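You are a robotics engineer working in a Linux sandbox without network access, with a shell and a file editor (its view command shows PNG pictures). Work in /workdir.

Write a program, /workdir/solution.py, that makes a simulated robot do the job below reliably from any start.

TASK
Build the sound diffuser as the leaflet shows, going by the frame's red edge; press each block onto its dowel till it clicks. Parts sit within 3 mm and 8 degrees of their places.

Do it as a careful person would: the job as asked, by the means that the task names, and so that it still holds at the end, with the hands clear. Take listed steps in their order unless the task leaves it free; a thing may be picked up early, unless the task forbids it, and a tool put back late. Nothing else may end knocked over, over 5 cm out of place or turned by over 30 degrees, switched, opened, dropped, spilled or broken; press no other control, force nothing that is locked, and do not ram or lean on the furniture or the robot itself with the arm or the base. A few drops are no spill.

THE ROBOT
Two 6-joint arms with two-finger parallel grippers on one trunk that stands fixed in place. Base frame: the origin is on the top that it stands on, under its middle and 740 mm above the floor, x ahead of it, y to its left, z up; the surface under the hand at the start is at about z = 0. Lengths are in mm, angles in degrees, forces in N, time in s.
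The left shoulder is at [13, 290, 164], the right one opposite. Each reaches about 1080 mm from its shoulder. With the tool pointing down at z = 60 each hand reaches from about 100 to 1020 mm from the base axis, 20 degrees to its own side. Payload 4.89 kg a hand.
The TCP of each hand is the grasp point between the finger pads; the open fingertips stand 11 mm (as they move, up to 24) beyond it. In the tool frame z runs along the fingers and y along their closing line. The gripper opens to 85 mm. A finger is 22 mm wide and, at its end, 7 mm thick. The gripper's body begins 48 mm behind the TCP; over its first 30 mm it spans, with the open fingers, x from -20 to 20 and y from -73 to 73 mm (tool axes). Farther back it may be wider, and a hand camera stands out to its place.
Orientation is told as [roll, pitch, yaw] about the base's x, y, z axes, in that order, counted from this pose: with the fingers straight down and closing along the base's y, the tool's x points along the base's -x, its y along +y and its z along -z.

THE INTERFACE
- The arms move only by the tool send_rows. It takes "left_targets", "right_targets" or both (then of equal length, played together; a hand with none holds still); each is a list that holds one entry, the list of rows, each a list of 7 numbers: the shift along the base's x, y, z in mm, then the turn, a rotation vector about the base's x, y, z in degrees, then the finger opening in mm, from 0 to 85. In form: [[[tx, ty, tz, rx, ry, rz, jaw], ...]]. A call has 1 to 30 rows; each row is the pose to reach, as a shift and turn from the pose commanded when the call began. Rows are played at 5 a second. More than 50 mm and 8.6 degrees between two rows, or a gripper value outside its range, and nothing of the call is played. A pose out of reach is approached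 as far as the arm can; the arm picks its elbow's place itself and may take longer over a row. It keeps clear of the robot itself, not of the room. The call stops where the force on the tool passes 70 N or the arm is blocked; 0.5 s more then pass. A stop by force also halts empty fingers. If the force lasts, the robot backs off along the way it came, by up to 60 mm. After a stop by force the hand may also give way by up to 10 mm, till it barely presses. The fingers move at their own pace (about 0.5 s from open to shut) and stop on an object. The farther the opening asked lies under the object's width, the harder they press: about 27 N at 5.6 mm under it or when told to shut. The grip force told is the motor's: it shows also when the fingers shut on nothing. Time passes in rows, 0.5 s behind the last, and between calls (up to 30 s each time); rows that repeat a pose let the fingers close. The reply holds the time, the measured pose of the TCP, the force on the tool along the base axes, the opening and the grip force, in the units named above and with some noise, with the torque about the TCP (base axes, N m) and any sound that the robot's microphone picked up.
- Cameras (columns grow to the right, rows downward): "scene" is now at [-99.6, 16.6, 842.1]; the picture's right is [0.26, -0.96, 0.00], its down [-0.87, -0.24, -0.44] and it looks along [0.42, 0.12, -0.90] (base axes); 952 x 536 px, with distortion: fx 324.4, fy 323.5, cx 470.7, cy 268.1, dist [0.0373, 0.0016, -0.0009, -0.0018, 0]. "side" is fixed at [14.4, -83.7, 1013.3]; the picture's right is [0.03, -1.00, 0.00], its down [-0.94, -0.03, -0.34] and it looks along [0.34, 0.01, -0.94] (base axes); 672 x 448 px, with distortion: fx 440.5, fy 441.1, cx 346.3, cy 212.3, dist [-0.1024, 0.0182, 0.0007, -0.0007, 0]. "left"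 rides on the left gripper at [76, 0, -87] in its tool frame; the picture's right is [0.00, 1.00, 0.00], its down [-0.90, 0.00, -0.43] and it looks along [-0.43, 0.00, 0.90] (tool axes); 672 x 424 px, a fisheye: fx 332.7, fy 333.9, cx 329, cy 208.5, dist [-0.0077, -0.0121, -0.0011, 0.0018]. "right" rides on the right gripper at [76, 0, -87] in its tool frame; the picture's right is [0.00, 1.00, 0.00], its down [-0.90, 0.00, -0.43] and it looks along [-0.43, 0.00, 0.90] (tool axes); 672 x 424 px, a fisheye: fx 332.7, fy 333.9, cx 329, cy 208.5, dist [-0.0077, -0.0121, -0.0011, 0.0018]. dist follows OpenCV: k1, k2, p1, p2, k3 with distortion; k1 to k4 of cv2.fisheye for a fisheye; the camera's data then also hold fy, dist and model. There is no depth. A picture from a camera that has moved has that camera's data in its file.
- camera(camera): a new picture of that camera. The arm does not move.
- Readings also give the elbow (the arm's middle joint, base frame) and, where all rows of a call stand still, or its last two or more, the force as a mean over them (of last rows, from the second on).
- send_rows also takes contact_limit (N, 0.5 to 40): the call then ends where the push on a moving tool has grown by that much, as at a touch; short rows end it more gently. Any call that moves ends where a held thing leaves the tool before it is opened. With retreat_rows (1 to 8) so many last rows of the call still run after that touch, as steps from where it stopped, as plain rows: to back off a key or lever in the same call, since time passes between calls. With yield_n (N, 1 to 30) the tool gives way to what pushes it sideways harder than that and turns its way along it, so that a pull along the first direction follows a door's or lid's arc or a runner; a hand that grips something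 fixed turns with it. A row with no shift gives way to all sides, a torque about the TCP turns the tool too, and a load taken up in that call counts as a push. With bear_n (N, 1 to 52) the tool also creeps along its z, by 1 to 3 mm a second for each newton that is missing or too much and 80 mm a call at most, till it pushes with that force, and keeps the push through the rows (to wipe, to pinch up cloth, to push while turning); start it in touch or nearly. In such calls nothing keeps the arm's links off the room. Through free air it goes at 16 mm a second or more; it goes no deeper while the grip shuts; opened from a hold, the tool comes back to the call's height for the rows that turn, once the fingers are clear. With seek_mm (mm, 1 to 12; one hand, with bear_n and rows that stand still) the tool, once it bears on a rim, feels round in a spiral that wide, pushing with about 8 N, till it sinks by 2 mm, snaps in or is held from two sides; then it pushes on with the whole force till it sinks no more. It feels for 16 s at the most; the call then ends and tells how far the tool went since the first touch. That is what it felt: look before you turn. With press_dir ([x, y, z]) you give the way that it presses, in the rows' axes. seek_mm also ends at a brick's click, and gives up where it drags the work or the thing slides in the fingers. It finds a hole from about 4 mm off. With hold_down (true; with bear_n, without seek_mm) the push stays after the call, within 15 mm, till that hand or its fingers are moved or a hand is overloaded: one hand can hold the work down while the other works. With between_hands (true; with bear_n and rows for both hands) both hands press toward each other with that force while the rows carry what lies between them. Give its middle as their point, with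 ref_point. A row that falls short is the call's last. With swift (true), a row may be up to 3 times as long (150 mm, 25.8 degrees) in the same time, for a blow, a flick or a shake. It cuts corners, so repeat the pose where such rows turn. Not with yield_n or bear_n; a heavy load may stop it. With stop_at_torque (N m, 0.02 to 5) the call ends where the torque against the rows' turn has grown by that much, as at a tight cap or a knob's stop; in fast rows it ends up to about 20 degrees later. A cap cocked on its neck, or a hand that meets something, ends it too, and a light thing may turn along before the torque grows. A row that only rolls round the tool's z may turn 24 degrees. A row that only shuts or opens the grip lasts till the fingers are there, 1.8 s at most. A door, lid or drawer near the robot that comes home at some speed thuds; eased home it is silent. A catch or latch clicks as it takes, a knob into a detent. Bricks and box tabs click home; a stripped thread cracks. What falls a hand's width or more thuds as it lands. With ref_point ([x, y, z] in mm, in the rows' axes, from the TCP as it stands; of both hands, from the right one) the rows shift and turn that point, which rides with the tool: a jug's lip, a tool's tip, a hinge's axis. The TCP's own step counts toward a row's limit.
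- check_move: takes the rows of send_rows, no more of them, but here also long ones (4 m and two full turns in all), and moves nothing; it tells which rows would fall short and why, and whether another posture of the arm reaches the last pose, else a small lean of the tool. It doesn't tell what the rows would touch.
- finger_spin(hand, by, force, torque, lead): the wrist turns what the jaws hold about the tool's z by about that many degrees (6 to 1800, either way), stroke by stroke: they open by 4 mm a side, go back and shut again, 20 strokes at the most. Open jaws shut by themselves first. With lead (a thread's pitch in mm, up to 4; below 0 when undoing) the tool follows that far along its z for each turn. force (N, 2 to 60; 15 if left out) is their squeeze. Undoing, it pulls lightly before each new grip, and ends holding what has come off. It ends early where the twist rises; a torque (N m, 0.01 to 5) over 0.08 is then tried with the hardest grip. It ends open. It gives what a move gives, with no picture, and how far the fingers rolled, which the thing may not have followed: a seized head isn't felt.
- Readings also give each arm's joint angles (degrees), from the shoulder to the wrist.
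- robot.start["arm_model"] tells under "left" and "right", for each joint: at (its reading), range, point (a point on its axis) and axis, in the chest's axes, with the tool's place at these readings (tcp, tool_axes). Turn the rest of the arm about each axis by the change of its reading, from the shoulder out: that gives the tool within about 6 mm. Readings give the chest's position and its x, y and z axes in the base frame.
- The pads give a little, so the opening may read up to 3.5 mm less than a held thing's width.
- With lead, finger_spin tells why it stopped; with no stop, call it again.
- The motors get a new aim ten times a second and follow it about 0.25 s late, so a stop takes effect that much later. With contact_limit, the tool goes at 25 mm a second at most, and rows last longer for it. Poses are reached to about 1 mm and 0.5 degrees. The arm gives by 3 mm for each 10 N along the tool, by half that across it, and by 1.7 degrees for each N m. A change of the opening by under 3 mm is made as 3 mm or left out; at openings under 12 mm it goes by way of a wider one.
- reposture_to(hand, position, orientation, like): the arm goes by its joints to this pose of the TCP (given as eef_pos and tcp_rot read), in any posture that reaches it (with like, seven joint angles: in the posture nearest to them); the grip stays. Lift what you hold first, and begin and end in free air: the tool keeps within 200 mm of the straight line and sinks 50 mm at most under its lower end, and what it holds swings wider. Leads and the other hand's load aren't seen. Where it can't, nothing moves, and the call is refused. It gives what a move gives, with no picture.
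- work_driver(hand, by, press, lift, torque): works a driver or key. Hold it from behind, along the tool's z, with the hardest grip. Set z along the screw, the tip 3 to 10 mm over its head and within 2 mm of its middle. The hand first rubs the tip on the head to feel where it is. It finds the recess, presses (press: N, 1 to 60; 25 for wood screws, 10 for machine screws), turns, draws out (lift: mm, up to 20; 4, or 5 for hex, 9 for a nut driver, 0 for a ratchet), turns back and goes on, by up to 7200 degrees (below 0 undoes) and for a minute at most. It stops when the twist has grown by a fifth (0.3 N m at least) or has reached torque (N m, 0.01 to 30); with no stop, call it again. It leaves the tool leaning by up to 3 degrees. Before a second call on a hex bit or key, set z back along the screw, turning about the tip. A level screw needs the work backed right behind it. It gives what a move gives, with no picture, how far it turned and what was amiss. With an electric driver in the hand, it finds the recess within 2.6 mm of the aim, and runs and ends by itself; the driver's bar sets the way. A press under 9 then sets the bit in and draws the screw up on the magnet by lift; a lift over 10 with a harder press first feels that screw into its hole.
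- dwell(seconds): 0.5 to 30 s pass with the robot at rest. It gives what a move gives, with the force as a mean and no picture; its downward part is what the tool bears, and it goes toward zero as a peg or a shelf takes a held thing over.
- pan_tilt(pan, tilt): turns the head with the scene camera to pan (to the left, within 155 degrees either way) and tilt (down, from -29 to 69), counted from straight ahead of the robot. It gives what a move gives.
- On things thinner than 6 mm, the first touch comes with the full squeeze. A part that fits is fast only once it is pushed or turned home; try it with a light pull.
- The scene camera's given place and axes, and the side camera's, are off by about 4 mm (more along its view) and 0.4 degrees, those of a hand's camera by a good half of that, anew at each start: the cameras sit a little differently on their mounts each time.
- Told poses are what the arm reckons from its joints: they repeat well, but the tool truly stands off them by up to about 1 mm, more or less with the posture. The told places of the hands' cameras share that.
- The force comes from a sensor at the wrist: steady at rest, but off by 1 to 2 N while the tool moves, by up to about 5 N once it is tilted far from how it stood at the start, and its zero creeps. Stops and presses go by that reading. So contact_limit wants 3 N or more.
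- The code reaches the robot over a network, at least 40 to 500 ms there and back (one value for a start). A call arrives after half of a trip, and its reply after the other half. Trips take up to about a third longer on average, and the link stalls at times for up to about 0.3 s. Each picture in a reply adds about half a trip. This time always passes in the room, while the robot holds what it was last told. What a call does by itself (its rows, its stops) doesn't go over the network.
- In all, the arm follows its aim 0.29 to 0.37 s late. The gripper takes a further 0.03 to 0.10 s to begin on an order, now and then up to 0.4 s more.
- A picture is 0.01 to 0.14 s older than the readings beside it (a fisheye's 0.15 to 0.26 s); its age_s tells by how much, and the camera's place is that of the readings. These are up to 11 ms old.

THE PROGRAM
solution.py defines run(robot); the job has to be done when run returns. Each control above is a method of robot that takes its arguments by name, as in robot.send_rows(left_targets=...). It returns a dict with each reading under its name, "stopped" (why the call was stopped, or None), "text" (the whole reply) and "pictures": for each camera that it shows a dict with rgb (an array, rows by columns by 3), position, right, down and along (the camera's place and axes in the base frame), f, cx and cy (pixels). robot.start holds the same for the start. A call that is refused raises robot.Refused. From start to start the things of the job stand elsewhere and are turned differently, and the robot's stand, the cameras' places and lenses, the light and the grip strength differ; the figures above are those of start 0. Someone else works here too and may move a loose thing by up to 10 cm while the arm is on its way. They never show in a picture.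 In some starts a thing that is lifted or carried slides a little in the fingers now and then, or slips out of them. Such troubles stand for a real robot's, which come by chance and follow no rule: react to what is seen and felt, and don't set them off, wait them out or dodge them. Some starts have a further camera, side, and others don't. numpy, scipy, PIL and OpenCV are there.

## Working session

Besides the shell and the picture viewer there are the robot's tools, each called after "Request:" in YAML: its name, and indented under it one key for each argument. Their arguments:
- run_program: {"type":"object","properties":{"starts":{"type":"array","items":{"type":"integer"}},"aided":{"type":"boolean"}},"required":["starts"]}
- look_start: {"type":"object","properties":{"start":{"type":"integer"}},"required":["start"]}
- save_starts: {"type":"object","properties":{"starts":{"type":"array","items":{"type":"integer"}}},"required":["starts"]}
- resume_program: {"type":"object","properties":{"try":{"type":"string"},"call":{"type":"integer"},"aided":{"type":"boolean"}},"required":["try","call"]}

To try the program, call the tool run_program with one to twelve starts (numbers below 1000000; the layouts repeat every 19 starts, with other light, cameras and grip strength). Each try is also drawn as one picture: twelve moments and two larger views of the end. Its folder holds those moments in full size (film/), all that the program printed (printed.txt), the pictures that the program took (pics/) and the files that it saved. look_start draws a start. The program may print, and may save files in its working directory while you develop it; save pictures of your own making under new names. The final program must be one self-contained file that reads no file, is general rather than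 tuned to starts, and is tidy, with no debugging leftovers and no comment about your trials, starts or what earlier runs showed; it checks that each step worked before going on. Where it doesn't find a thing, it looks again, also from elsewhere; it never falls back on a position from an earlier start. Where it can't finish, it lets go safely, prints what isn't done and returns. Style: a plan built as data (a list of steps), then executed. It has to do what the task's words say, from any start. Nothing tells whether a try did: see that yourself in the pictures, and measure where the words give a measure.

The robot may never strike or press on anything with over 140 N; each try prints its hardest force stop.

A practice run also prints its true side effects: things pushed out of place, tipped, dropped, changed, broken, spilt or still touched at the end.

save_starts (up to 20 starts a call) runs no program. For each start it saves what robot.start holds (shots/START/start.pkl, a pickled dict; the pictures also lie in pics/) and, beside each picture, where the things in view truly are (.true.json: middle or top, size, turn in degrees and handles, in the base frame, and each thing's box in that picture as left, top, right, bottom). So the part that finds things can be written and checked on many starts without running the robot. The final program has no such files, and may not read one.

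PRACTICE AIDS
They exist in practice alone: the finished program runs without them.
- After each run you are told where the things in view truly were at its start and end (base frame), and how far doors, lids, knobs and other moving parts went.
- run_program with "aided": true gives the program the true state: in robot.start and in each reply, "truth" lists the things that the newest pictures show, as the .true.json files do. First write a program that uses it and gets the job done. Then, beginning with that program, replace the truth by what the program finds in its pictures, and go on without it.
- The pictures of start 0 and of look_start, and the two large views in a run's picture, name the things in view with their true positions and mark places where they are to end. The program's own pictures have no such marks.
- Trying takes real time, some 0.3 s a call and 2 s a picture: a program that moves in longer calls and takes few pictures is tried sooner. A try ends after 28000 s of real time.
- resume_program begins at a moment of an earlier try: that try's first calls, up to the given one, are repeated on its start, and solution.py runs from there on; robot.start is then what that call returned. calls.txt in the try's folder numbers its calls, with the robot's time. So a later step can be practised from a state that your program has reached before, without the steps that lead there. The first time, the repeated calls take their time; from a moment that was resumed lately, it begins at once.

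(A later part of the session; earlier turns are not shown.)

View /workdir/runs/017_start12/film.png

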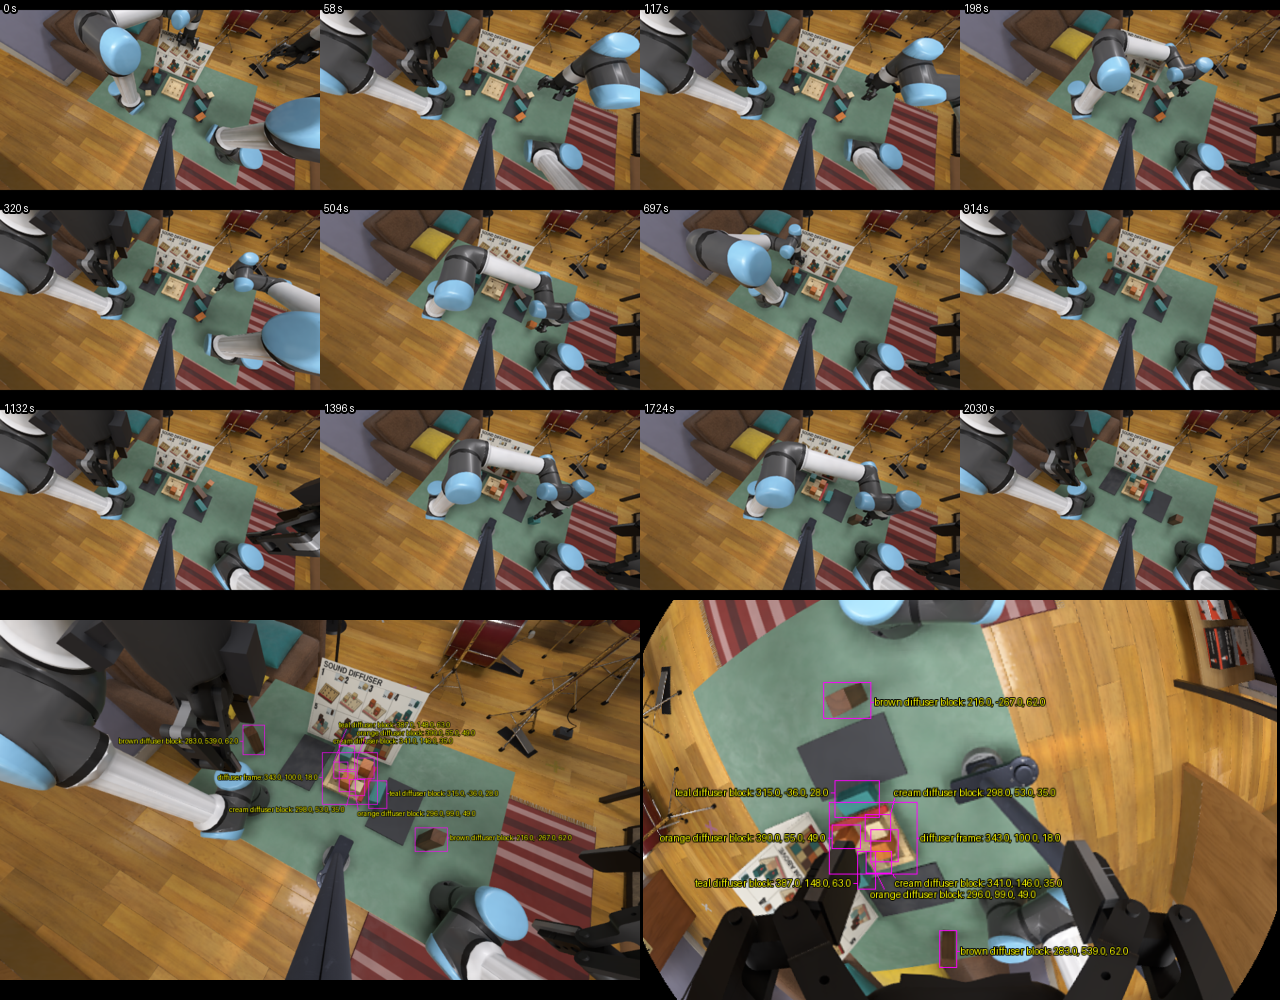

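```bash
cd /workdir && ls && cat mk.sh && wc -l src/*.py && cat src/p0_head.py src/p1_geom.py
```

```text
all4.sh
cam.py
dev_tail.py
drop_tail.py
dry.py
e1.py
e2.py
e3.py
e4.py
ed.py
exp_head.py
ih.py
lib.py
mk.sh
mkdrop.sh
mont.py
pics
rl.py
rs.py
runs
shots
sn.py
solution.py
src
start0
t1.py
t10.py
t11.py
t12.py
t13.py
t14.py
t15.py
t16.py
t17.py
t18.py
t19.py
t2.py
t20.py
t21.py
t22.py
t3.py
t4.py
t5.py
t6.py
t7.py
t8.py
t9.py
tab.py
tl.py
tones.py
v
x_tail.py
cd /workdir; cat src/p[0-9]_*.py > lib.py; cat lib.py dev_tail.py > solution.py
   30 src/p0_head.py
  138 src/p1_geom.py
  110 src/p2_arm.py
  395 src/p3_see.py
  128 src/p4_hand.py
  242 src/p5_find.py
  227 src/p6_plan.py
  382 src/p7_work.py
 1652 total
"""Builds the sound diffuser: eight blocks go onto the dowels of a frame, as its leaflet shows.

The hand cameras find the frame, the leaflet and the blocks. A block that does not stand on its
bored end is first stood up on the bare mat. It is then taken by its top, measured in the hand,
set onto its dowel and pressed till it clicks. Lengths are in mm, forces in N, and angles in
degrees. A pose is a 4 x 4 matrix in the base frame.
"""
import contextlib
import copy
import itertools
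from collections import deque, namedtuple
from dataclasses import dataclass, field

import cv2
import numpy as np
from scipy import ndimage
from scipy.spatial.transform import Rotation

# The leaflet's steps. A place is (row, column) as seen from the red edge: rows count away from
# that edge and columns to the left, both from the middle of the frame.
Step = namedtuple("Step", "colour place")
PLAN = [Step("cream", (1, 0)), Step("cream", (-1, 1)),
        Step("orange", (0, 1)), Step("orange", (-1, -1)),
        Step("teal", (1, -1)), Step("teal", (-1, 0)),
        Step("brown", (1, 1)), Step("brown", (0, 0))]


class Mishap(Exception):
    """Something did not go as planned."""

# ---------------------------------------------------------------- geometry

X, Y, Z = np.eye(3)
TOOL_DOWN = np.diag([-1.0, 1.0, -1.0, 1.0])
RANDOM = np.random.default_rng(0)


def shift(x=0.0, y=0.0, z=0.0):
    pose = np.eye(4)
    pose[:3, 3] = x, y, z
    return pose


def turn(axis, angle=1.0):
    """Rotation by the rotation vector axis * angle."""
    pose = np.eye(4)
    pose[:3, :3] = cv2.Rodrigues(np.radians(np.asarray(axis, float) * angle))[0]
    return pose


def inverse(pose):
    return np.linalg.inv(pose)


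def apply(pose, points):
    return np.asarray(points) @ pose[:3, :3].T + pose[:3, 3]


def apply_each(poses, points):
    """The points (m, 3) or (n, m, 3) under each of n poses."""
    return points @ poses[:, :3, :3].transpose(0, 2, 1) + poses[:, None, :3, 3]


def unit(vectors):
    return vectors / (np.linalg.norm(vectors, axis=-1, keepdims=True) + 1e-12)


def nudged(pose, step):
    """The pose shifted by step[:3] and turned about its own origin by step[3:], in base axes."""
    moved = turn(step[3:]) @ pose
    moved[:3, 3] = pose[:3, 3] + step[:3]
    return moved


def step_between(start, end):
    """The step for which nudged(start, step) is end."""
    spin = Rotation.from_matrix(end[:3, :3] @ start[:3, :3].T).as_rotvec(degrees=True)
    return np.concatenate([end[:3, 3] - start[:3, 3], spin])


def distance(start, end):
    """Shift and turn between two poses."""
    step = step_between(start, end)
    return np.linalg.norm(step[:3]), np.linalg.norm(step[3:])


def raised(pose, height):
    return shift(z=height) @ pose


def search(pose, spread, merit):
    """Random search round a pose: scatters poses ever more narrowly round those of most merit."""
    best = pose[None]
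    for scale in (1.0, 0.5, 0.25, 0.12):
        steps = RANDOM.normal(size=(1200, 6)) * spread * scale
        poses = best[RANDOM.integers(len(best), size=len(steps))]
        poses[:, :3, :3] = Rotation.from_rotvec(steps[:, 3:], degrees=True).as_matrix() @ poses[:, :3, :3]
        poses[:, :3, 3] += steps[:, :3]
        poses = np.concatenate([best, poses])
        best = poses[np.argsort(-merit(poses))[:30]]
    return best[0]


def line(start, end, pace=15.0):
    """Poses along the straight way from start (left out) to end."""
    step = step_between(start, end)
    count = int(max(np.linalg.norm(step[:3]) / pace, np.linalg.norm(step[3:]) / 4.0)) + 1
    return [nudged(start, step * k / count) for k in range(1, count + 1)]


def nearest(path, pose):
    """The pose on the path that lies nearest to the given one."""
    dense = path[:1] + [point for start, end in zip(path, path[1:]) for point in line(start, end, 0.5)]
    return min(dense, key=lambda point: np.linalg.norm(point[:3, 3] - pose[:3, 3]))


def span(xs, ys, zs):
    """A box, as (pose, half sizes), from its ranges along the three axes."""
    ranges = np.array([xs, ys, zs], float)
    return shift(*ranges.mean(1)), np.abs(ranges[:, 1] - ranges[:, 0]) / 2


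def stacked(boxes):
    return np.array([box[0] for box in boxes]), np.array([box[1] for box in boxes])


def point_gaps(points, boxes):
    """Distance of each point (..., 3) from each box: (..., boxes)."""
    poses, halves = boxes
    local = np.einsum("...bi,bij->...bj", points[..., None, :] - poses[:, :3, 3], poses[:, :3, :3])
    return np.linalg.norm(np.maximum(np.abs(local) - halves, 0), axis=-1)


def box_gaps(poses, halves, boxes, reach=30.0):
    """Gap of each box in poses (..., 4, 4) from each of boxes, told up to reach: (..., boxes)."""
    halves = np.broadcast_to(halves, poses.shape[:-2] + (3,))
    rough = point_gaps(poses[..., :3, 3], boxes) - np.linalg.norm(halves, axis=-1)[..., None]
    gaps = np.full(rough.shape, reach)
    near = np.nonzero(rough < reach)
    first, size_a = poses[near[:-1]], halves[near[:-1]]
    second, size_b = boxes[0][near[-1]], boxes[1][near[-1]]
    rot = np.einsum("nki,nkj->nij", first[:, :3, :3], second[:, :3, :3])
    off = np.einsum("nki,nk->ni", first[:, :3, :3], second[:, :3, 3] - first[:, :3, 3])
    mag = np.abs(rot)
    by_a = np.abs(off) - size_a - np.einsum("nij,nj->ni", mag, size_b)
    by_b = np.abs(np.einsum("nij,ni->nj", rot, off)) - size_b - np.einsum("nij,ni->nj", mag, size_a)
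    i, j = [1, 2, 0], [2, 0, 1]
    by_edges = (np.abs(off[:, j, None] * rot[:, i] - off[:, i, None] * rot[:, j])
                - size_a[:, i, None] * mag[:, j] - size_a[:, j, None] * mag[:, i]
                - size_b[:, None, i] * mag[:, :, j] - size_b[:, None, j] * mag[:, :, i])
    sine = np.sqrt(np.maximum(1 - rot ** 2, 1e-4))
    by_edges = np.where(sine > 0.05, by_edges / sine, -np.inf).reshape(-1, 9)
    gaps[near] = np.minimum(np.concatenate([by_a, by_b, by_edges], 1).max(1), reach)
    return gaps


def hidden(eye, points, boxes):
    """Whether one of the boxes lies between the eye and each point."""
    if not boxes:
        return np.zeros(len(points), bool)
    poses, halves = stacked(boxes)
    origin = np.einsum("bi,bij->bj", eye - poses[:, :3, 3], poses[:, :3, :3])
    way = np.einsum("ni,bij->nbj", points - eye, poses[:, :3, :3]) + 1e-9
    low, high = (-halves - origin) / way, (halves - origin) / way
    enter, leave = np.minimum(low, high).max(-1), np.maximum(low, high).min(-1)
    return ((enter < leave) & (enter < 1) & (leave > 0)).any(-1)
```

```bash
cd /workdir && cat src/p2_arm.py src/p3_see.py
```

```text
# ---------------------------------------------------------------- the robot's body

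UPPER_ARM, FOREARM, WRIST_OFFSET, WRIST_LINK, TOOL_LENGTH = 425.0, 392.2, 134.0, 100.0, 242.0
JOINT_RANGE = np.array([[-100, 160], [-85, 100], [14, 155.5], [-60, 265], [20, 160], [-169, 169]])
PARKED = np.array([70.0, -22.0, 62.0, 40.0, 90.0, 0.0])
HEAD_POST = [span((-130, 75), (-55, 55), (0, 125)), span((-170, 20), (-30, 30), (125, 900))]
# What the fingers close on must stay out of the space between their knuckles (tool frame).
KNUCKLES = span((-12, 12), (-20, 20), (-60, -23.5))


def fingertip(opening):
    """How far the fingertips stand beyond the TCP at this opening."""
    return np.sqrt(57.5 ** 2 - (opening / 2 - 5.7) ** 2) - 33.0


def hand_boxes(opening):
    """Fingers (the first six boxes), body, wrist, camera and cable plug, in the tool frame."""
    half, tip = opening / 2, fingertip(opening)
    boxes = []
    for side in (1, -1):
        boxes += [span((-11, 11), (side * half, side * (half + 7.5)), (tip - 38, tip)),
                  span((-11, 11), (side * half, side * (half + 14)), (tip - 44, tip - 6)),
                  span((-17, 17), (side * (half - 2), side * (half + 34)), (-60, tip - 41))]
    width = max(half + 34, 70)
    return boxes + [span((-20, 20), (-width, width), (-100, -48)),
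                    span((-39, 39), (-39, 39), (-200, -96)),
                    span((38, 101), (-17, 17), (-128, -80)),
                    span((-55, -30), (-18, 18), (-124, -80))]


class Arm:
    """Kinematics of one arm, elbow up. The left arm is the mirror image of the right one."""

    def __init__(self, name, start):
        self.name = name
        self.mirror = np.diag([1.0, 1.0 if name == "right" else -1.0, 1.0, 1.0])
        shoulder = np.add(start["arm_model"][name]["point"][0], start["chest position"])
        self.shoulder = apply(self.mirror, shoulder)

    def links(self, joints):
        """Side direction, elbow, wrist point, wrist direction and tool axes of the unmirrored arm."""
        base, lift, elbow, pitch, roll, spin = np.radians(joints).T[..., None]
        ahead, side = np.cos(base) * X + np.sin(base) * Y, np.cos(base) * Y - np.sin(base) * X

        def along(angle):
            return np.sin(angle) * ahead + np.cos(angle) * Z

        bend = self.shoulder + UPPER_ARM * along(lift)
        wrist = bend + FOREARM * along(lift + elbow)
        link = along(lift + elbow - pitch + np.pi / 2)
        tool_z = np.sin(roll) * along(lift + elbow - pitch + np.pi) + np.cos(roll) * side
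        tool_x = -np.cos(spin) * link - np.sin(spin) * np.cross(tool_z, link)
        return side, bend, wrist, link, np.stack([tool_x, np.cross(tool_z, tool_x), tool_z], -1)

    def poses(self, joints):
        """Tool poses (n, 4, 4) for joint angles (n, 6)."""
        side, _, wrist, link, axes = self.links(joints)
        poses = np.tile(np.eye(4), (len(axes), 1, 1))
        poses[:, :3, :3] = axes
        poses[:, :3, 3] = wrist + WRIST_OFFSET * side + WRIST_LINK * link + TOOL_LENGTH * axes[..., 2]
        return self.mirror @ poses @ self.mirror

    def solve(self, poses):
        """Joint angles (n, 6) for tool poses (n, 4, 4), and by how many degrees each is within easy reach."""
        poses = self.mirror @ np.asarray(poses) @ self.mirror
        tool_x, tool_z = poses[:, :3, 0], poses[:, :3, 2]
        centre = poses[:, :3, 3] - TOOL_LENGTH * tool_z - self.shoulder
        radius = np.maximum(np.hypot(centre[:, 0], centre[:, 1]), WRIST_OFFSET)
        base = np.arctan2(centre[:, 1], centre[:, 0]) - np.arcsin(WRIST_OFFSET / radius)
        ahead = np.outer(np.cos(base), X) + np.outer(np.sin(base), Y)
        roll = np.arccos(np.clip((tool_z * np.cross(Z, ahead)).sum(1), -1, 1))
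        lean = np.arctan2((tool_z * ahead).sum(1), tool_z[:, 2]) % (2 * np.pi) - np.pi / 2
        link = np.sin(lean)[:, None] * ahead + np.outer(np.cos(lean), Z)
        wrist = centre - WRIST_LINK * link
        out, up = (wrist * ahead).sum(1), wrist[:, 2]
        cosine = (out ** 2 + up ** 2 - UPPER_ARM ** 2 - FOREARM ** 2) / (2 * UPPER_ARM * FOREARM)
        elbow = np.arccos(np.clip(cosine, -1, 1))
        lift = np.arctan2(out, up) - np.arctan2(FOREARM * np.sin(elbow), UPPER_ARM + FOREARM * np.cos(elbow))
        spin = np.arctan2(-(tool_x * np.cross(tool_z, link)).sum(1), -(tool_x * link).sum(1))
        joints = np.degrees(np.stack([base, lift, elbow, lift + elbow - lean + np.pi / 2, roll, spin], 1))
        spare = np.minimum(joints - JOINT_RANGE[:, 0], JOINT_RANGE[:, 1] - joints).min(1)
        return joints, np.minimum(spare, (radius - WRIST_OFFSET - 45) / 4)

    def balls(self, joints):
        """Balls (n, balls, 3) and their radii that cover the arm: its root, forearm, wrist and gripper."""
        side, bend, wrist, link, axes = self.links(joints)
        shoulder = np.broadcast_to(self.shoulder, side.shape)
        knee = wrist + WRIST_OFFSET * side
        head = knee + WRIST_LINK * link

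        def chain(*rods):
            centres = [start + (end - start) * k for start, end, _, count in rods
                       for k in np.linspace(0, 1, count)]
            radii = [radius for _, _, radius, count in rods for _ in range(count)]
            return np.stack(centres, 1) * np.diag(self.mirror)[:3], np.array(radii, float)

        return (chain((shoulder - 130 * Z, shoulder + 15 * Z, 72, 4),
                      (shoulder + 75 * side, shoulder + 155 * side, 68, 3),
                      (shoulder + 138 * side, bend + 138 * side, 55, 9)),
                chain((bend + 155 * side, bend, 66, 4), (bend + 7 * side, wrist + 7 * side, 48, 9)),
                chain((wrist - 15 * side, knee, 50, 4), (knee - 20 * link, head, 50, 3),
                      (head - 20 * axes[..., 2], head + 60 * axes[..., 2], 50, 3)),
                chain((head + axes @ [35, 0, 137], head + 222 * axes[..., 2], 80, 2)))

    def all_balls(self, joints):
        """The balls of the whole arm in one posture, and their radii."""
        chains = [(centres[0], radii) for centres, radii in self.balls(joints[None])]
        return [np.concatenate(part) for part in zip(*chains)]


# ---------------------------------------------------------------- pictures

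UNKNOWN, MAT, BOARD, PAPER, RED, CREAM, ORANGE, TEAL, BROWN = range(9)
SOLID = (PAPER, RED, CREAM, ORANGE, TEAL, BROWN)
MOUNT_SLACK = np.array([2.5, 2.5, 4.0, 0.25, 0.25, 0.25])
PLAIN_END, BORED_END = 1.75, 2.6


@dataclass(eq=False)
class Camera:
    """What is learnt about a camera: how it truly sits on its mount, and how it shows the mat."""
    mount: np.ndarray = field(default_factory=lambda: np.eye(4))
    mat: np.ndarray = None


def colour_labels(rgb, camera):
    """Sorts the pixels by redness, blueness and brightness, each counted from the green mat's."""
    logs = np.log(cv2.GaussianBlur(rgb, (0, 0), 0.8) + 8)
    tone = np.stack([logs[..., 0] - logs[..., 1], logs[..., 2] - logs[..., 1], logs.mean(-1)], -1)
    few = tone[::3, ::3].reshape(-1, 3)
    if camera.mat is None:
        camera.mat = np.median(few[(few[:, 0] < -0.1) & (few[:, 1] < 0.03) & (few[:, 2] > 4.1)], 0)
    green = few[(np.abs(few[:, :2] - camera.mat[:2]) < 0.05).all(1) & (few[:, 2] > 4.1)]
    mat = np.median(green, 0) if len(green) > 0.04 * len(few) else camera.mat
    red, blue, light = np.moveaxis(tone - mat, -1, 0)
    rules = [(light < -1.9, UNKNOWN),
             ((red - 0.7 * blue < -0.115) & (red < -0.02), TEAL),
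             ((red + 0.5 * np.abs(blue) < 0.125) & (light < -1.1), UNKNOWN),
             (red + 0.5 * np.abs(blue) < 0.125, MAT),
             ((red > 0.63) & (blue > -0.1), RED),
             ((red < 0.35) & (blue > 0.05) & (light < -0.15), BOARD),
             ((red < 0.35) & (blue > 0.05), PAPER),
             ((red < 0.25) & (light < -1.25), UNKNOWN),
             ((red + 0.4 * blue < 0.315) & (red < 0.47) & (light > -0.7), CREAM),
             ((red - blue > 0.92) | (light > 0.02), ORANGE)]
    return np.select(*zip(*rules), default=BROWN).astype(np.uint8)


def told_pose(picture):
    pose = shift(*picture["position"])
    pose[:3, :3] = np.transpose([picture["right"], picture["down"], picture["along"]])
    return pose


class View:
    """A picture with its camera's geometry and a colour label for each pixel. told is the camera's nominal pose."""

    def __init__(self, picture, camera, told):
        self.camera, self.told = camera, told
        self.rgb = np.asarray(picture["rgb"], np.float32)
        self.labels = colour_labels(self.rgb, camera)
        self.focal = np.array([picture["f"], picture.get("fy", picture["f"])])
        self.centre = np.array([picture["cx"], picture["cy"]])
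        self.dist = np.append(picture.get("dist", []), np.zeros(5))[:5]
        self.fisheye = picture.get("model") == "fisheye"

    @property
    def pose(self):
        return self.told @ self.camera.mount

    @property
    def eye(self):
        return self.pose[:3, 3]

    def project(self, points):
        pose, k = self.pose, self.dist
        x, y, z = np.moveaxis((points - pose[:3, 3]) @ pose[:3, :3], -1, 0)
        if self.fisheye:
            radius = np.hypot(x, y) + 1e-9
            angle = np.arctan2(radius, z)
            gain = angle * np.polyval([k[3], k[2], k[1], k[0], 1], angle ** 2) / radius
            u, v, sharp = x * gain, y * gain, angle < 1.02
        else:
            x, y, sharp = x / np.maximum(z, 1), y / np.maximum(z, 1), z > 1
            square = x * x + y * y
            gain = np.polyval([k[4], k[1], k[0], 1], square)
            u = x * gain + 2 * k[2] * x * y + k[3] * (square + 2 * x * x)
            v = y * gain + 2 * k[3] * x * y + k[2] * (square + 2 * y * y)
        return np.where(sharp[..., None], np.stack([u, v], -1) * self.focal + self.centre, -9.0)

    def labels_at(self, pixels):
        height, width = self.labels.shape
        u, v = np.moveaxis(np.rint(np.clip(pixels, -1, 9999)).astype(int), -1, 0)
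        inside = (u >= 0) & (u < width) & (v >= 0) & (v < height)
        return np.where(inside, self.labels[v * inside, u * inside], UNKNOWN)

    def colours_at(self, pixels):
        if not pixels.size:
            return np.zeros(pixels.shape[:-1] + (3,))
        grid = pixels.reshape(len(pixels), -1, 2).astype(np.float32)
        colours = cv2.remap(self.rgb, grid, None, cv2.INTER_CUBIC, borderMode=cv2.BORDER_REPLICATE)
        return colours.reshape(pixels.shape[:-1] + (3,))

    def blank(self, boxes, balls, radii):
        """Marks as unknown the pixels that show these parts of the robot."""
        height, width = self.labels.shape
        v, u = np.mgrid[1.5:height:4, 1.5:width:4]
        pixels = np.stack([u, v], -1).reshape(-1, 1, 2)
        matrix = np.array([[self.focal[0], 0, self.centre[0]], [0, self.focal[1], self.centre[1]], [0, 0, 1]])
        undistort = cv2.fisheye.undistortPoints if self.fisheye else cv2.undistortPoints
        flat = undistort(pixels, matrix, self.dist[:4] if self.fisheye else self.dist)[:, 0]
        rays = unit(np.column_stack([flat, np.ones(len(flat))])) @ self.pose[:3, :3].T
        away = balls - self.eye
        grazing = np.sqrt(np.maximum((away ** 2).sum(1) - radii ** 2, 0))
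        covered = (rays @ away.T > grazing).any(1) | hidden(self.eye, self.eye + 300 * rays, boxes)
        mask = cv2.resize(covered.reshape(v.shape).astype(np.uint8), (width, height),
                          interpolation=cv2.INTER_NEAREST)
        self.labels[mask > 0] = UNKNOWN


# ---------------------------------------------------------------- models of the things

WIDTH = 45.0
HEIGHTS = {"cream": 40.0, "orange": 68.0, "teal": 96.0, "brown": 124.0}
SHADES = {"cream": (CREAM, PAPER), "orange": (ORANGE, CREAM), "teal": (TEAL,), "brown": (BROWN, ORANGE)}
FRAME_HALF, TRAY_HALF, PITCH, DOWEL_RADIUS = 90.0, 70.0, 46.0, 5.0
FLOOR_TOP, RIM_TOP, DOWEL_TOP, BOARD_TOP = 15.0, 23.0, 35.0, 8.0
SHEET_HALF, SHEET_LENGTH, SHEET_LEAN = 210.0, 297.0, 27.0


def box_edges(box, pace):
    """Points along a box's edges, with the edge's direction and the normals of its two faces."""
    pose, half = box
    rows = []
    for axis, sides in itertools.product(range(3), itertools.product((-1, 1), repeat=2)):
        faces = np.delete(np.eye(3), axis, 0) * np.array(sides)[:, None]
        for along in np.linspace(3 - half[axis], half[axis] - 3, int(2 * half[axis] / pace)):
            point = (faces * half).sum(0) + np.eye(3)[axis] * along
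            rows.append([apply(pose, point), pose[:3, axis], *(faces @ pose[:3, :3].T)])
    return np.array(rows)


class Thing:
    """A rigid thing. Its parts are boxes, the first one its body; riders are things fixed to it.

    slack is how far its pose may be off, as a shift and a turn; pose is None while it is not found.
    """

    def __init__(self, name, shades, parts, slack, pace, inner_edges=()):
        self.name, self.shades, self.parts = name, shades, parts
        outer_edges = box_edges(parts[0], pace)
        self.edges = np.array([*outer_edges, *inner_edges])
        self.outer = np.arange(len(self.edges)) < len(outer_edges)
        self.slack = np.array(slack, float)
        self.pose = None
        self.riders = []

    def move(self, pose):
        self.pose = pose
        for rider in self.riders:
            rider.pose = None if pose is None else pose @ rider.seat

    def boxes(self):
        return [(self.pose @ pose, half) for pose, half in self.parts]


class Block(Thing):
    """Its origin is its middle. Once bore_known is set, its z runs from the bored end to the top."""

    def __init__(self, colour):
        self.colour, self.height = colour, HEIGHTS[colour]
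        self.half = np.array([WIDTH, WIDTH, self.height]) / 2
        super().__init__(f"{colour} block", SHADES[colour], [(np.eye(4), self.half)], [8] * 6, 5.0)
        self.bore_known = False
        self.seat = None
        self.handled = 0
        self.pressed = self.clicked = False

    @property
    def upright(self):
        return self.pose[2, 2] > 0.85

    def width_in(self, in_hand):
        """Its size between the fingers when it has this pose from the tool."""
        return 2 * self.half[np.abs(in_hand[1, :3]).argmax()]


def new_frame():
    """Its origin is under its middle, on the table; its x points away from the red edge."""
    outer = (-FRAME_HALF, FRAME_HALF)
    dowels = [span(*np.add.outer(np.multiply(step.place, PITCH), (-DOWEL_RADIUS, DOWEL_RADIUS)), (0, DOWEL_TOP))
              for step in PLAN]
    rim = [[TRAY_HALF * out + along * np.cross(Z, out) + RIM_TOP * Z, np.cross(Z, out), Z, -out]
           for out in (X, Y, -X, -Y) for along in np.arange(-63, 64, 7)]
    return Thing("frame", (CREAM, PAPER, RED), [span(outer, outer, (0, RIM_TOP))] + dowels,
                 [15, 15, 0.03, 0.01, 0.01, 8], 7.0, rim)


def new_leaflet():
    """Its origin is the middle of its lower edge; its x points away from the reader."""
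    across, (ridge_x, _, ridge_z) = (-SHEET_HALF, SHEET_HALF), apply(turn(Y, SHEET_LEAN), SHEET_LENGTH * Z)
    pose, half = span((0, 1), across, (0, SHEET_LENGTH))
    parts = [(turn(Y, SHEET_LEAN) @ pose, half), span((ridge_x, ridge_x + 62), across, (0, ridge_z))]
    return Thing("leaflet", (PAPER, CREAM), parts, [20, 20, 0.3, 0.05, 0.05, 5], 14.0)


def bodies(things, but=None):
    return [thing.boxes()[0] for thing in things if thing is not but and thing.pose is not None]


# ---------------------------------------------------------------- fitting models to pictures

def visible_edges(view, thing, screens):
    """Edge points in sight, with their directions along and across, mm per pixel and outline flags."""
    points = apply(thing.pose, thing.edges[:, 0])
    along, first, second = np.moveaxis(thing.edges[:, 1:] @ thing.pose[:3, :3].T, 1, 0)
    sight = view.eye - points
    facing = np.stack([(unit(sight) * first).sum(1), (unit(sight) * second).sum(1)])
    across = np.cross(unit(sight), along)
    keep = (facing.max(0) > 0.03) & (np.linalg.norm(across, axis=1) > 0.25)
    keep &= (facing.min(0) < 0) | (facing.min(0) > 0.15)
    keep &= view.labels_at(view.project(points)) != UNKNOWN
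    keep[keep] = ~hidden(view.eye, (points + 3 * unit(sight))[keep], screens)
    across = unit(across) * np.sign((across * (first + second)).sum(1))[:, None]
    scale = np.linalg.norm(sight, axis=1) / view.focal[0]
    outline = thing.outer & (facing.min(0) < 0)
    return points[keep], along[keep], across[keep], scale[keep, None], outline[keep]


def colour_offsets(view, thing, screens, reach):
    """Edge points, pixels per mm across them, and how many pixels off the thing's colour ends (or NaN)."""
    points, _, across, scale, outline = visible_edges(view, thing, screens)
    ticks = np.arange(-reach - 3.0, reach + 4.0)
    labels = view.labels_at(view.project(points[:, None] + (across * scale)[:, None] * ticks[:, None]))
    own, other = np.isin(labels, thing.shades), ~np.isin(labels, thing.shades + (UNKNOWN,))
    match = sum((own if k < 3 else other)[:, k:k - 5 or None] for k in range(6))
    marks = ticks[2:-3] + 0.5
    best = (match - 1.5 * np.abs(marks) / reach).argmax(1)
    good = outline & (match[np.arange(len(best)), best] >= 5)
    return points, across / scale, np.where(good, marks[best], np.nan)


def contrast_offsets(view, thing, screens, reach):
    """As colour_offsets, but for the steepest change in the picture, to a fraction of a pixel."""
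    points, along, across, scale, _ = visible_edges(view, thing, screens)
    ticks = np.arange(-reach - 1.0, reach + 1.1, 0.5)
    grid = (ticks[:, None, None] * (across * scale)[:, None, None]
            + np.array([-1.5, 0, 1.5])[:, None] * (along * scale)[:, None, None])
    colours = view.colours_at(view.project(points[:, None, None] + grid)).mean(2)
    slope = np.linalg.norm(colours[:, 2:] - colours[:, :-2], axis=-1)
    marks, left, middle, right = ticks[2:-2], slope[:, :-2], slope[:, 1:-1], slope[:, 2:]
    merit = middle * ((middle >= left) & (middle > right)) * np.exp(-0.5 * (marks / reach) ** 2)
    peaks = marks + 0.25 * (right - left) / np.maximum(2 * middle - left - right, 1e-3)
    best = np.arange(len(points)), merit.argmax(1)
    return points, across / scale, np.where(merit[best] > 6, peaks[best], np.nan)


def motion_terms(points, gains, origin):
    """Pixels of edge movement for each mm and each degree that the points move about the origin."""
    return np.hstack([gains, np.radians(np.cross(points - origin, gains))])


def fit(things, views, reaches, others=(), cameras=(), slack=None):
    """Moves the things, and the cameras on their mounts, till the edges match the pictures.

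    There is one round for each of reaches, which tells within how many pixels an edge is sought.
    """
    anchors = [thing.pose for thing in things] + [np.eye(4)] * len(cameras)
    weights = np.concatenate([thing.slack if slack is None else slack for thing in things]
                             + [MOUNT_SLACK] * len(cameras)) ** -2.0
    parts = [(index, part) for index, thing in enumerate(things) for part in [thing] + thing.riders]
    everything = dict.fromkeys([part for _, part in parts] + list(others))
    for reach in reaches:
        measure = colour_offsets if reach > 3 else contrast_offsets
        terms, offsets = [], []
        for (index, part), view in itertools.product(parts, views):
            points, gains, offset = measure(view, part, bodies(everything, part), reach)
            term = np.zeros((len(points), len(anchors), 6))
            term[:, index] = motion_terms(points, gains, things[index].pose[:3, 3])
            if view.camera in cameras:
                term[:, len(things) + cameras.index(view.camera)] = -motion_terms(
                    apply(inverse(view.pose), points), gains @ view.pose[:3, :3], 0)
            terms.append(term.reshape(-1, len(weights))[np.isfinite(offset)])
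            offsets.append(offset[np.isfinite(offset)])
        terms, offsets = np.vstack(terms), np.concatenate(offsets)
        poses = [thing.pose for thing in things] + [camera.mount for camera in cameras]
        back = np.concatenate([step_between(pose, anchor) for pose, anchor in zip(poses, anchors)])
        step = np.zeros(len(weights))
        for spread in (0.8, 0.5, 0.3):
            trust = 0.3 / (1 + ((offsets - terms @ step) / (spread * reach)) ** 2)
            step = np.linalg.solve(terms.T @ (terms * trust[:, None]) + np.diag(weights),
                                   terms.T @ (offsets * trust) + weights * back)
        poses = [nudged(pose, part) for pose, part in zip(poses, step.reshape(-1, 6))]
        for thing, pose in zip(things, poses):
            thing.move(pose)
        for camera, pose in zip(cameras, poses[len(things):]):
            camera.mount = pose


def sharpness(thing, views, others=(), within=1.2):
    """The share of the edge points in sight that have an edge of the picture within so many pixels."""
    offsets = np.concatenate([contrast_offsets(view, part, bodies(others, part), 3)[2]
                              for view in views for part in [thing] + thing.riders])
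    return (np.abs(offsets) < within).sum() / (len(offsets) + 5)


def support(thing, views, others=()):
    """The share of the outline in sight that has the thing's colour inside it and not outside."""
    screens = bodies(others, thing)
    alike = bodies([other for other in others if set(other.shades) & set(thing.shades)], thing)
    agree = judged = 0
    for view in views:
        points, _, across, scale, outline = visible_edges(view, thing, screens)
        points, across = points[outline], (across * (1.5 + 1.5 * scale))[outline]
        inner, outer = (view.labels_at(view.project(points + side * across)) for side in (-1, 1))
        clear = (inner != UNKNOWN) & ~hidden(view.eye, points - across, screens)
        clear &= ~hidden(view.eye, view.eye + 3 * (points + across - view.eye), alike)
        agree += (clear & np.isin(inner, thing.shades) & ~np.isin(outer, thing.shades)).sum()
        judged += clear.sum()
    return agree / (judged + 5)


def credence(thing, views, others):
    """How well the pictures bear out the thing's pose, from 0 to 1: by colour and edges, or by edges alone."""
    sharp = sharpness(thing, views, others, 2.0)
    return max((support(thing, views, others) + sharp) / 2, sharp - 0.16)


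def has_moved(thing, view, others):
    """Whether the picture shows the table where the thing should hide it, and lacks its edges."""
    pose, half = thing.boxes()[0]
    grid = np.array(list(itertools.product(np.linspace(-1, 1, 5), repeat=3))) * np.maximum(half - 5, 0)
    points = apply(pose, grid)
    labels = view.labels_at(view.project(points[~hidden(view.eye, points, bodies(others, thing))]))
    table = np.isin(labels, (MAT, BOARD) if isinstance(thing, Block) else (MAT,))
    return table.sum() > 0.2 * (labels != UNKNOWN).sum() + 10 and sharpness(thing, [view], others, 2.0) < 0.55


def best_fit(thing, guesses, views, reaches, others=(), slack=None):
    """Fits from each guess and keeps the sharpest result, the earlier when in doubt. Gives its sharpness."""
    trials = []
    for guess in guesses:
        thing.move(guess)
        fit([thing], views, reaches, others, slack=slack)
        trials.append((sharpness(thing, views, others), thing.pose))
    best = np.argmax([merit - 0.04 * index for index, (merit, _) in enumerate(trials)])
    thing.move(trials[best][1])
    return trials[best][0]


def choose_axis(block, views, others):
    """A block that is nearly a cube may have its axis any of three ways: takes the one that fits best."""
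    if abs(block.height - WIDTH) < 10 and not block.bore_known:
        guesses = sorted((block.pose, block.pose @ turn(X, 90), block.pose @ turn(Y, 90)),
                         key=lambda pose: -abs(pose[2, 2]))
        best_fit(block, guesses, views, (5, 3, 2, 2), others)
    if block.pose[2, 2] < 0 and not block.bore_known:
        block.pose = block.pose @ turn(X, 180)


def measure_in_hand(block, view, tool):
    """Fits the held block, which can slide and swing between the pads. Gives the fit's sharpness."""
    local = copy.copy(view)
    local.told, local.rgb = inverse(tool) @ view.told, cv2.GaussianBlur(view.rgb, (0, 0), 1.5)
    block.pose = inverse(tool) @ block.pose
    points, _, across, scale, _ = visible_edges(local, block, [])
    sides = [apply(inverse(block.pose), points + side * across * scale) for side in (-2.5, 2.5)]

    def contrast(poses):
        inner, outer = (local.colours_at(local.project(apply_each(poses, side))) for side in sides)
        return np.sqrt(np.minimum(np.linalg.norm(inner - outer, axis=-1), 40)).sum(1)

    guesses = [block.pose] + [search(block.pose, [7, 0.3, 7, 0, swing, 0], contrast) for swing in (0, 6)]
    local.rgb = view.rgb
    merit = best_fit(block, guesses, [local], (3, 3, 2, 2), slack=[4, 1.5, 4, 0.5, 1.2, 0.5])
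    block.pose = tool @ block.pose
    return merit


def hole_contrast(block, end, view, others):
    """How much more uneven the middle of an end is than the face round it; None if it is not well in sight."""
    ticks = np.arange(-13.0, 13.1)
    u, v = (axis.ravel() for axis in np.meshgrid(ticks, ticks))
    points = apply(block.pose, np.column_stack([u, v, np.full(len(u), end * block.height / 2)]))
    sight, pixels = view.eye - points.mean(0), view.project(points)
    in_sight = (view.labels_at(pixels) != UNKNOWN) | (np.hypot(u, v) < 8)
    if (unit(sight) @ block.pose[:3, 2] * end < 0.5 or np.linalg.norm(sight) > 280 or in_sight.mean() < 0.9
            or hidden(view.eye, points, bodies(others, block)).any()):
        return None
    light = cv2.GaussianBlur(np.log(view.colours_at(pixels[None])[0].mean(1) + 12).reshape(len(ticks), -1), (0, 0), 1.0)
    slope = np.hypot(*np.gradient(light)).ravel()
    radius = np.hypot(u, v)
    return np.percentile(slope[radius < 7], 75) / (np.percentile(slope[radius > 9], 75) + 0.004)


def read_bore(block, view, others):
    """Notes which end is bored, if the picture tells. Tells whether the block's z had to be turned round."""
    for end in (1, -1):
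        contrast = hole_contrast(block, end, view, others)
        if contrast is not None and not PLAIN_END < contrast < BORED_END:
            block.bore_known = True
            if (contrast >= BORED_END) == (end == 1):
                block.pose = block.pose @ turn(X, 180)
                return True
    return False
```

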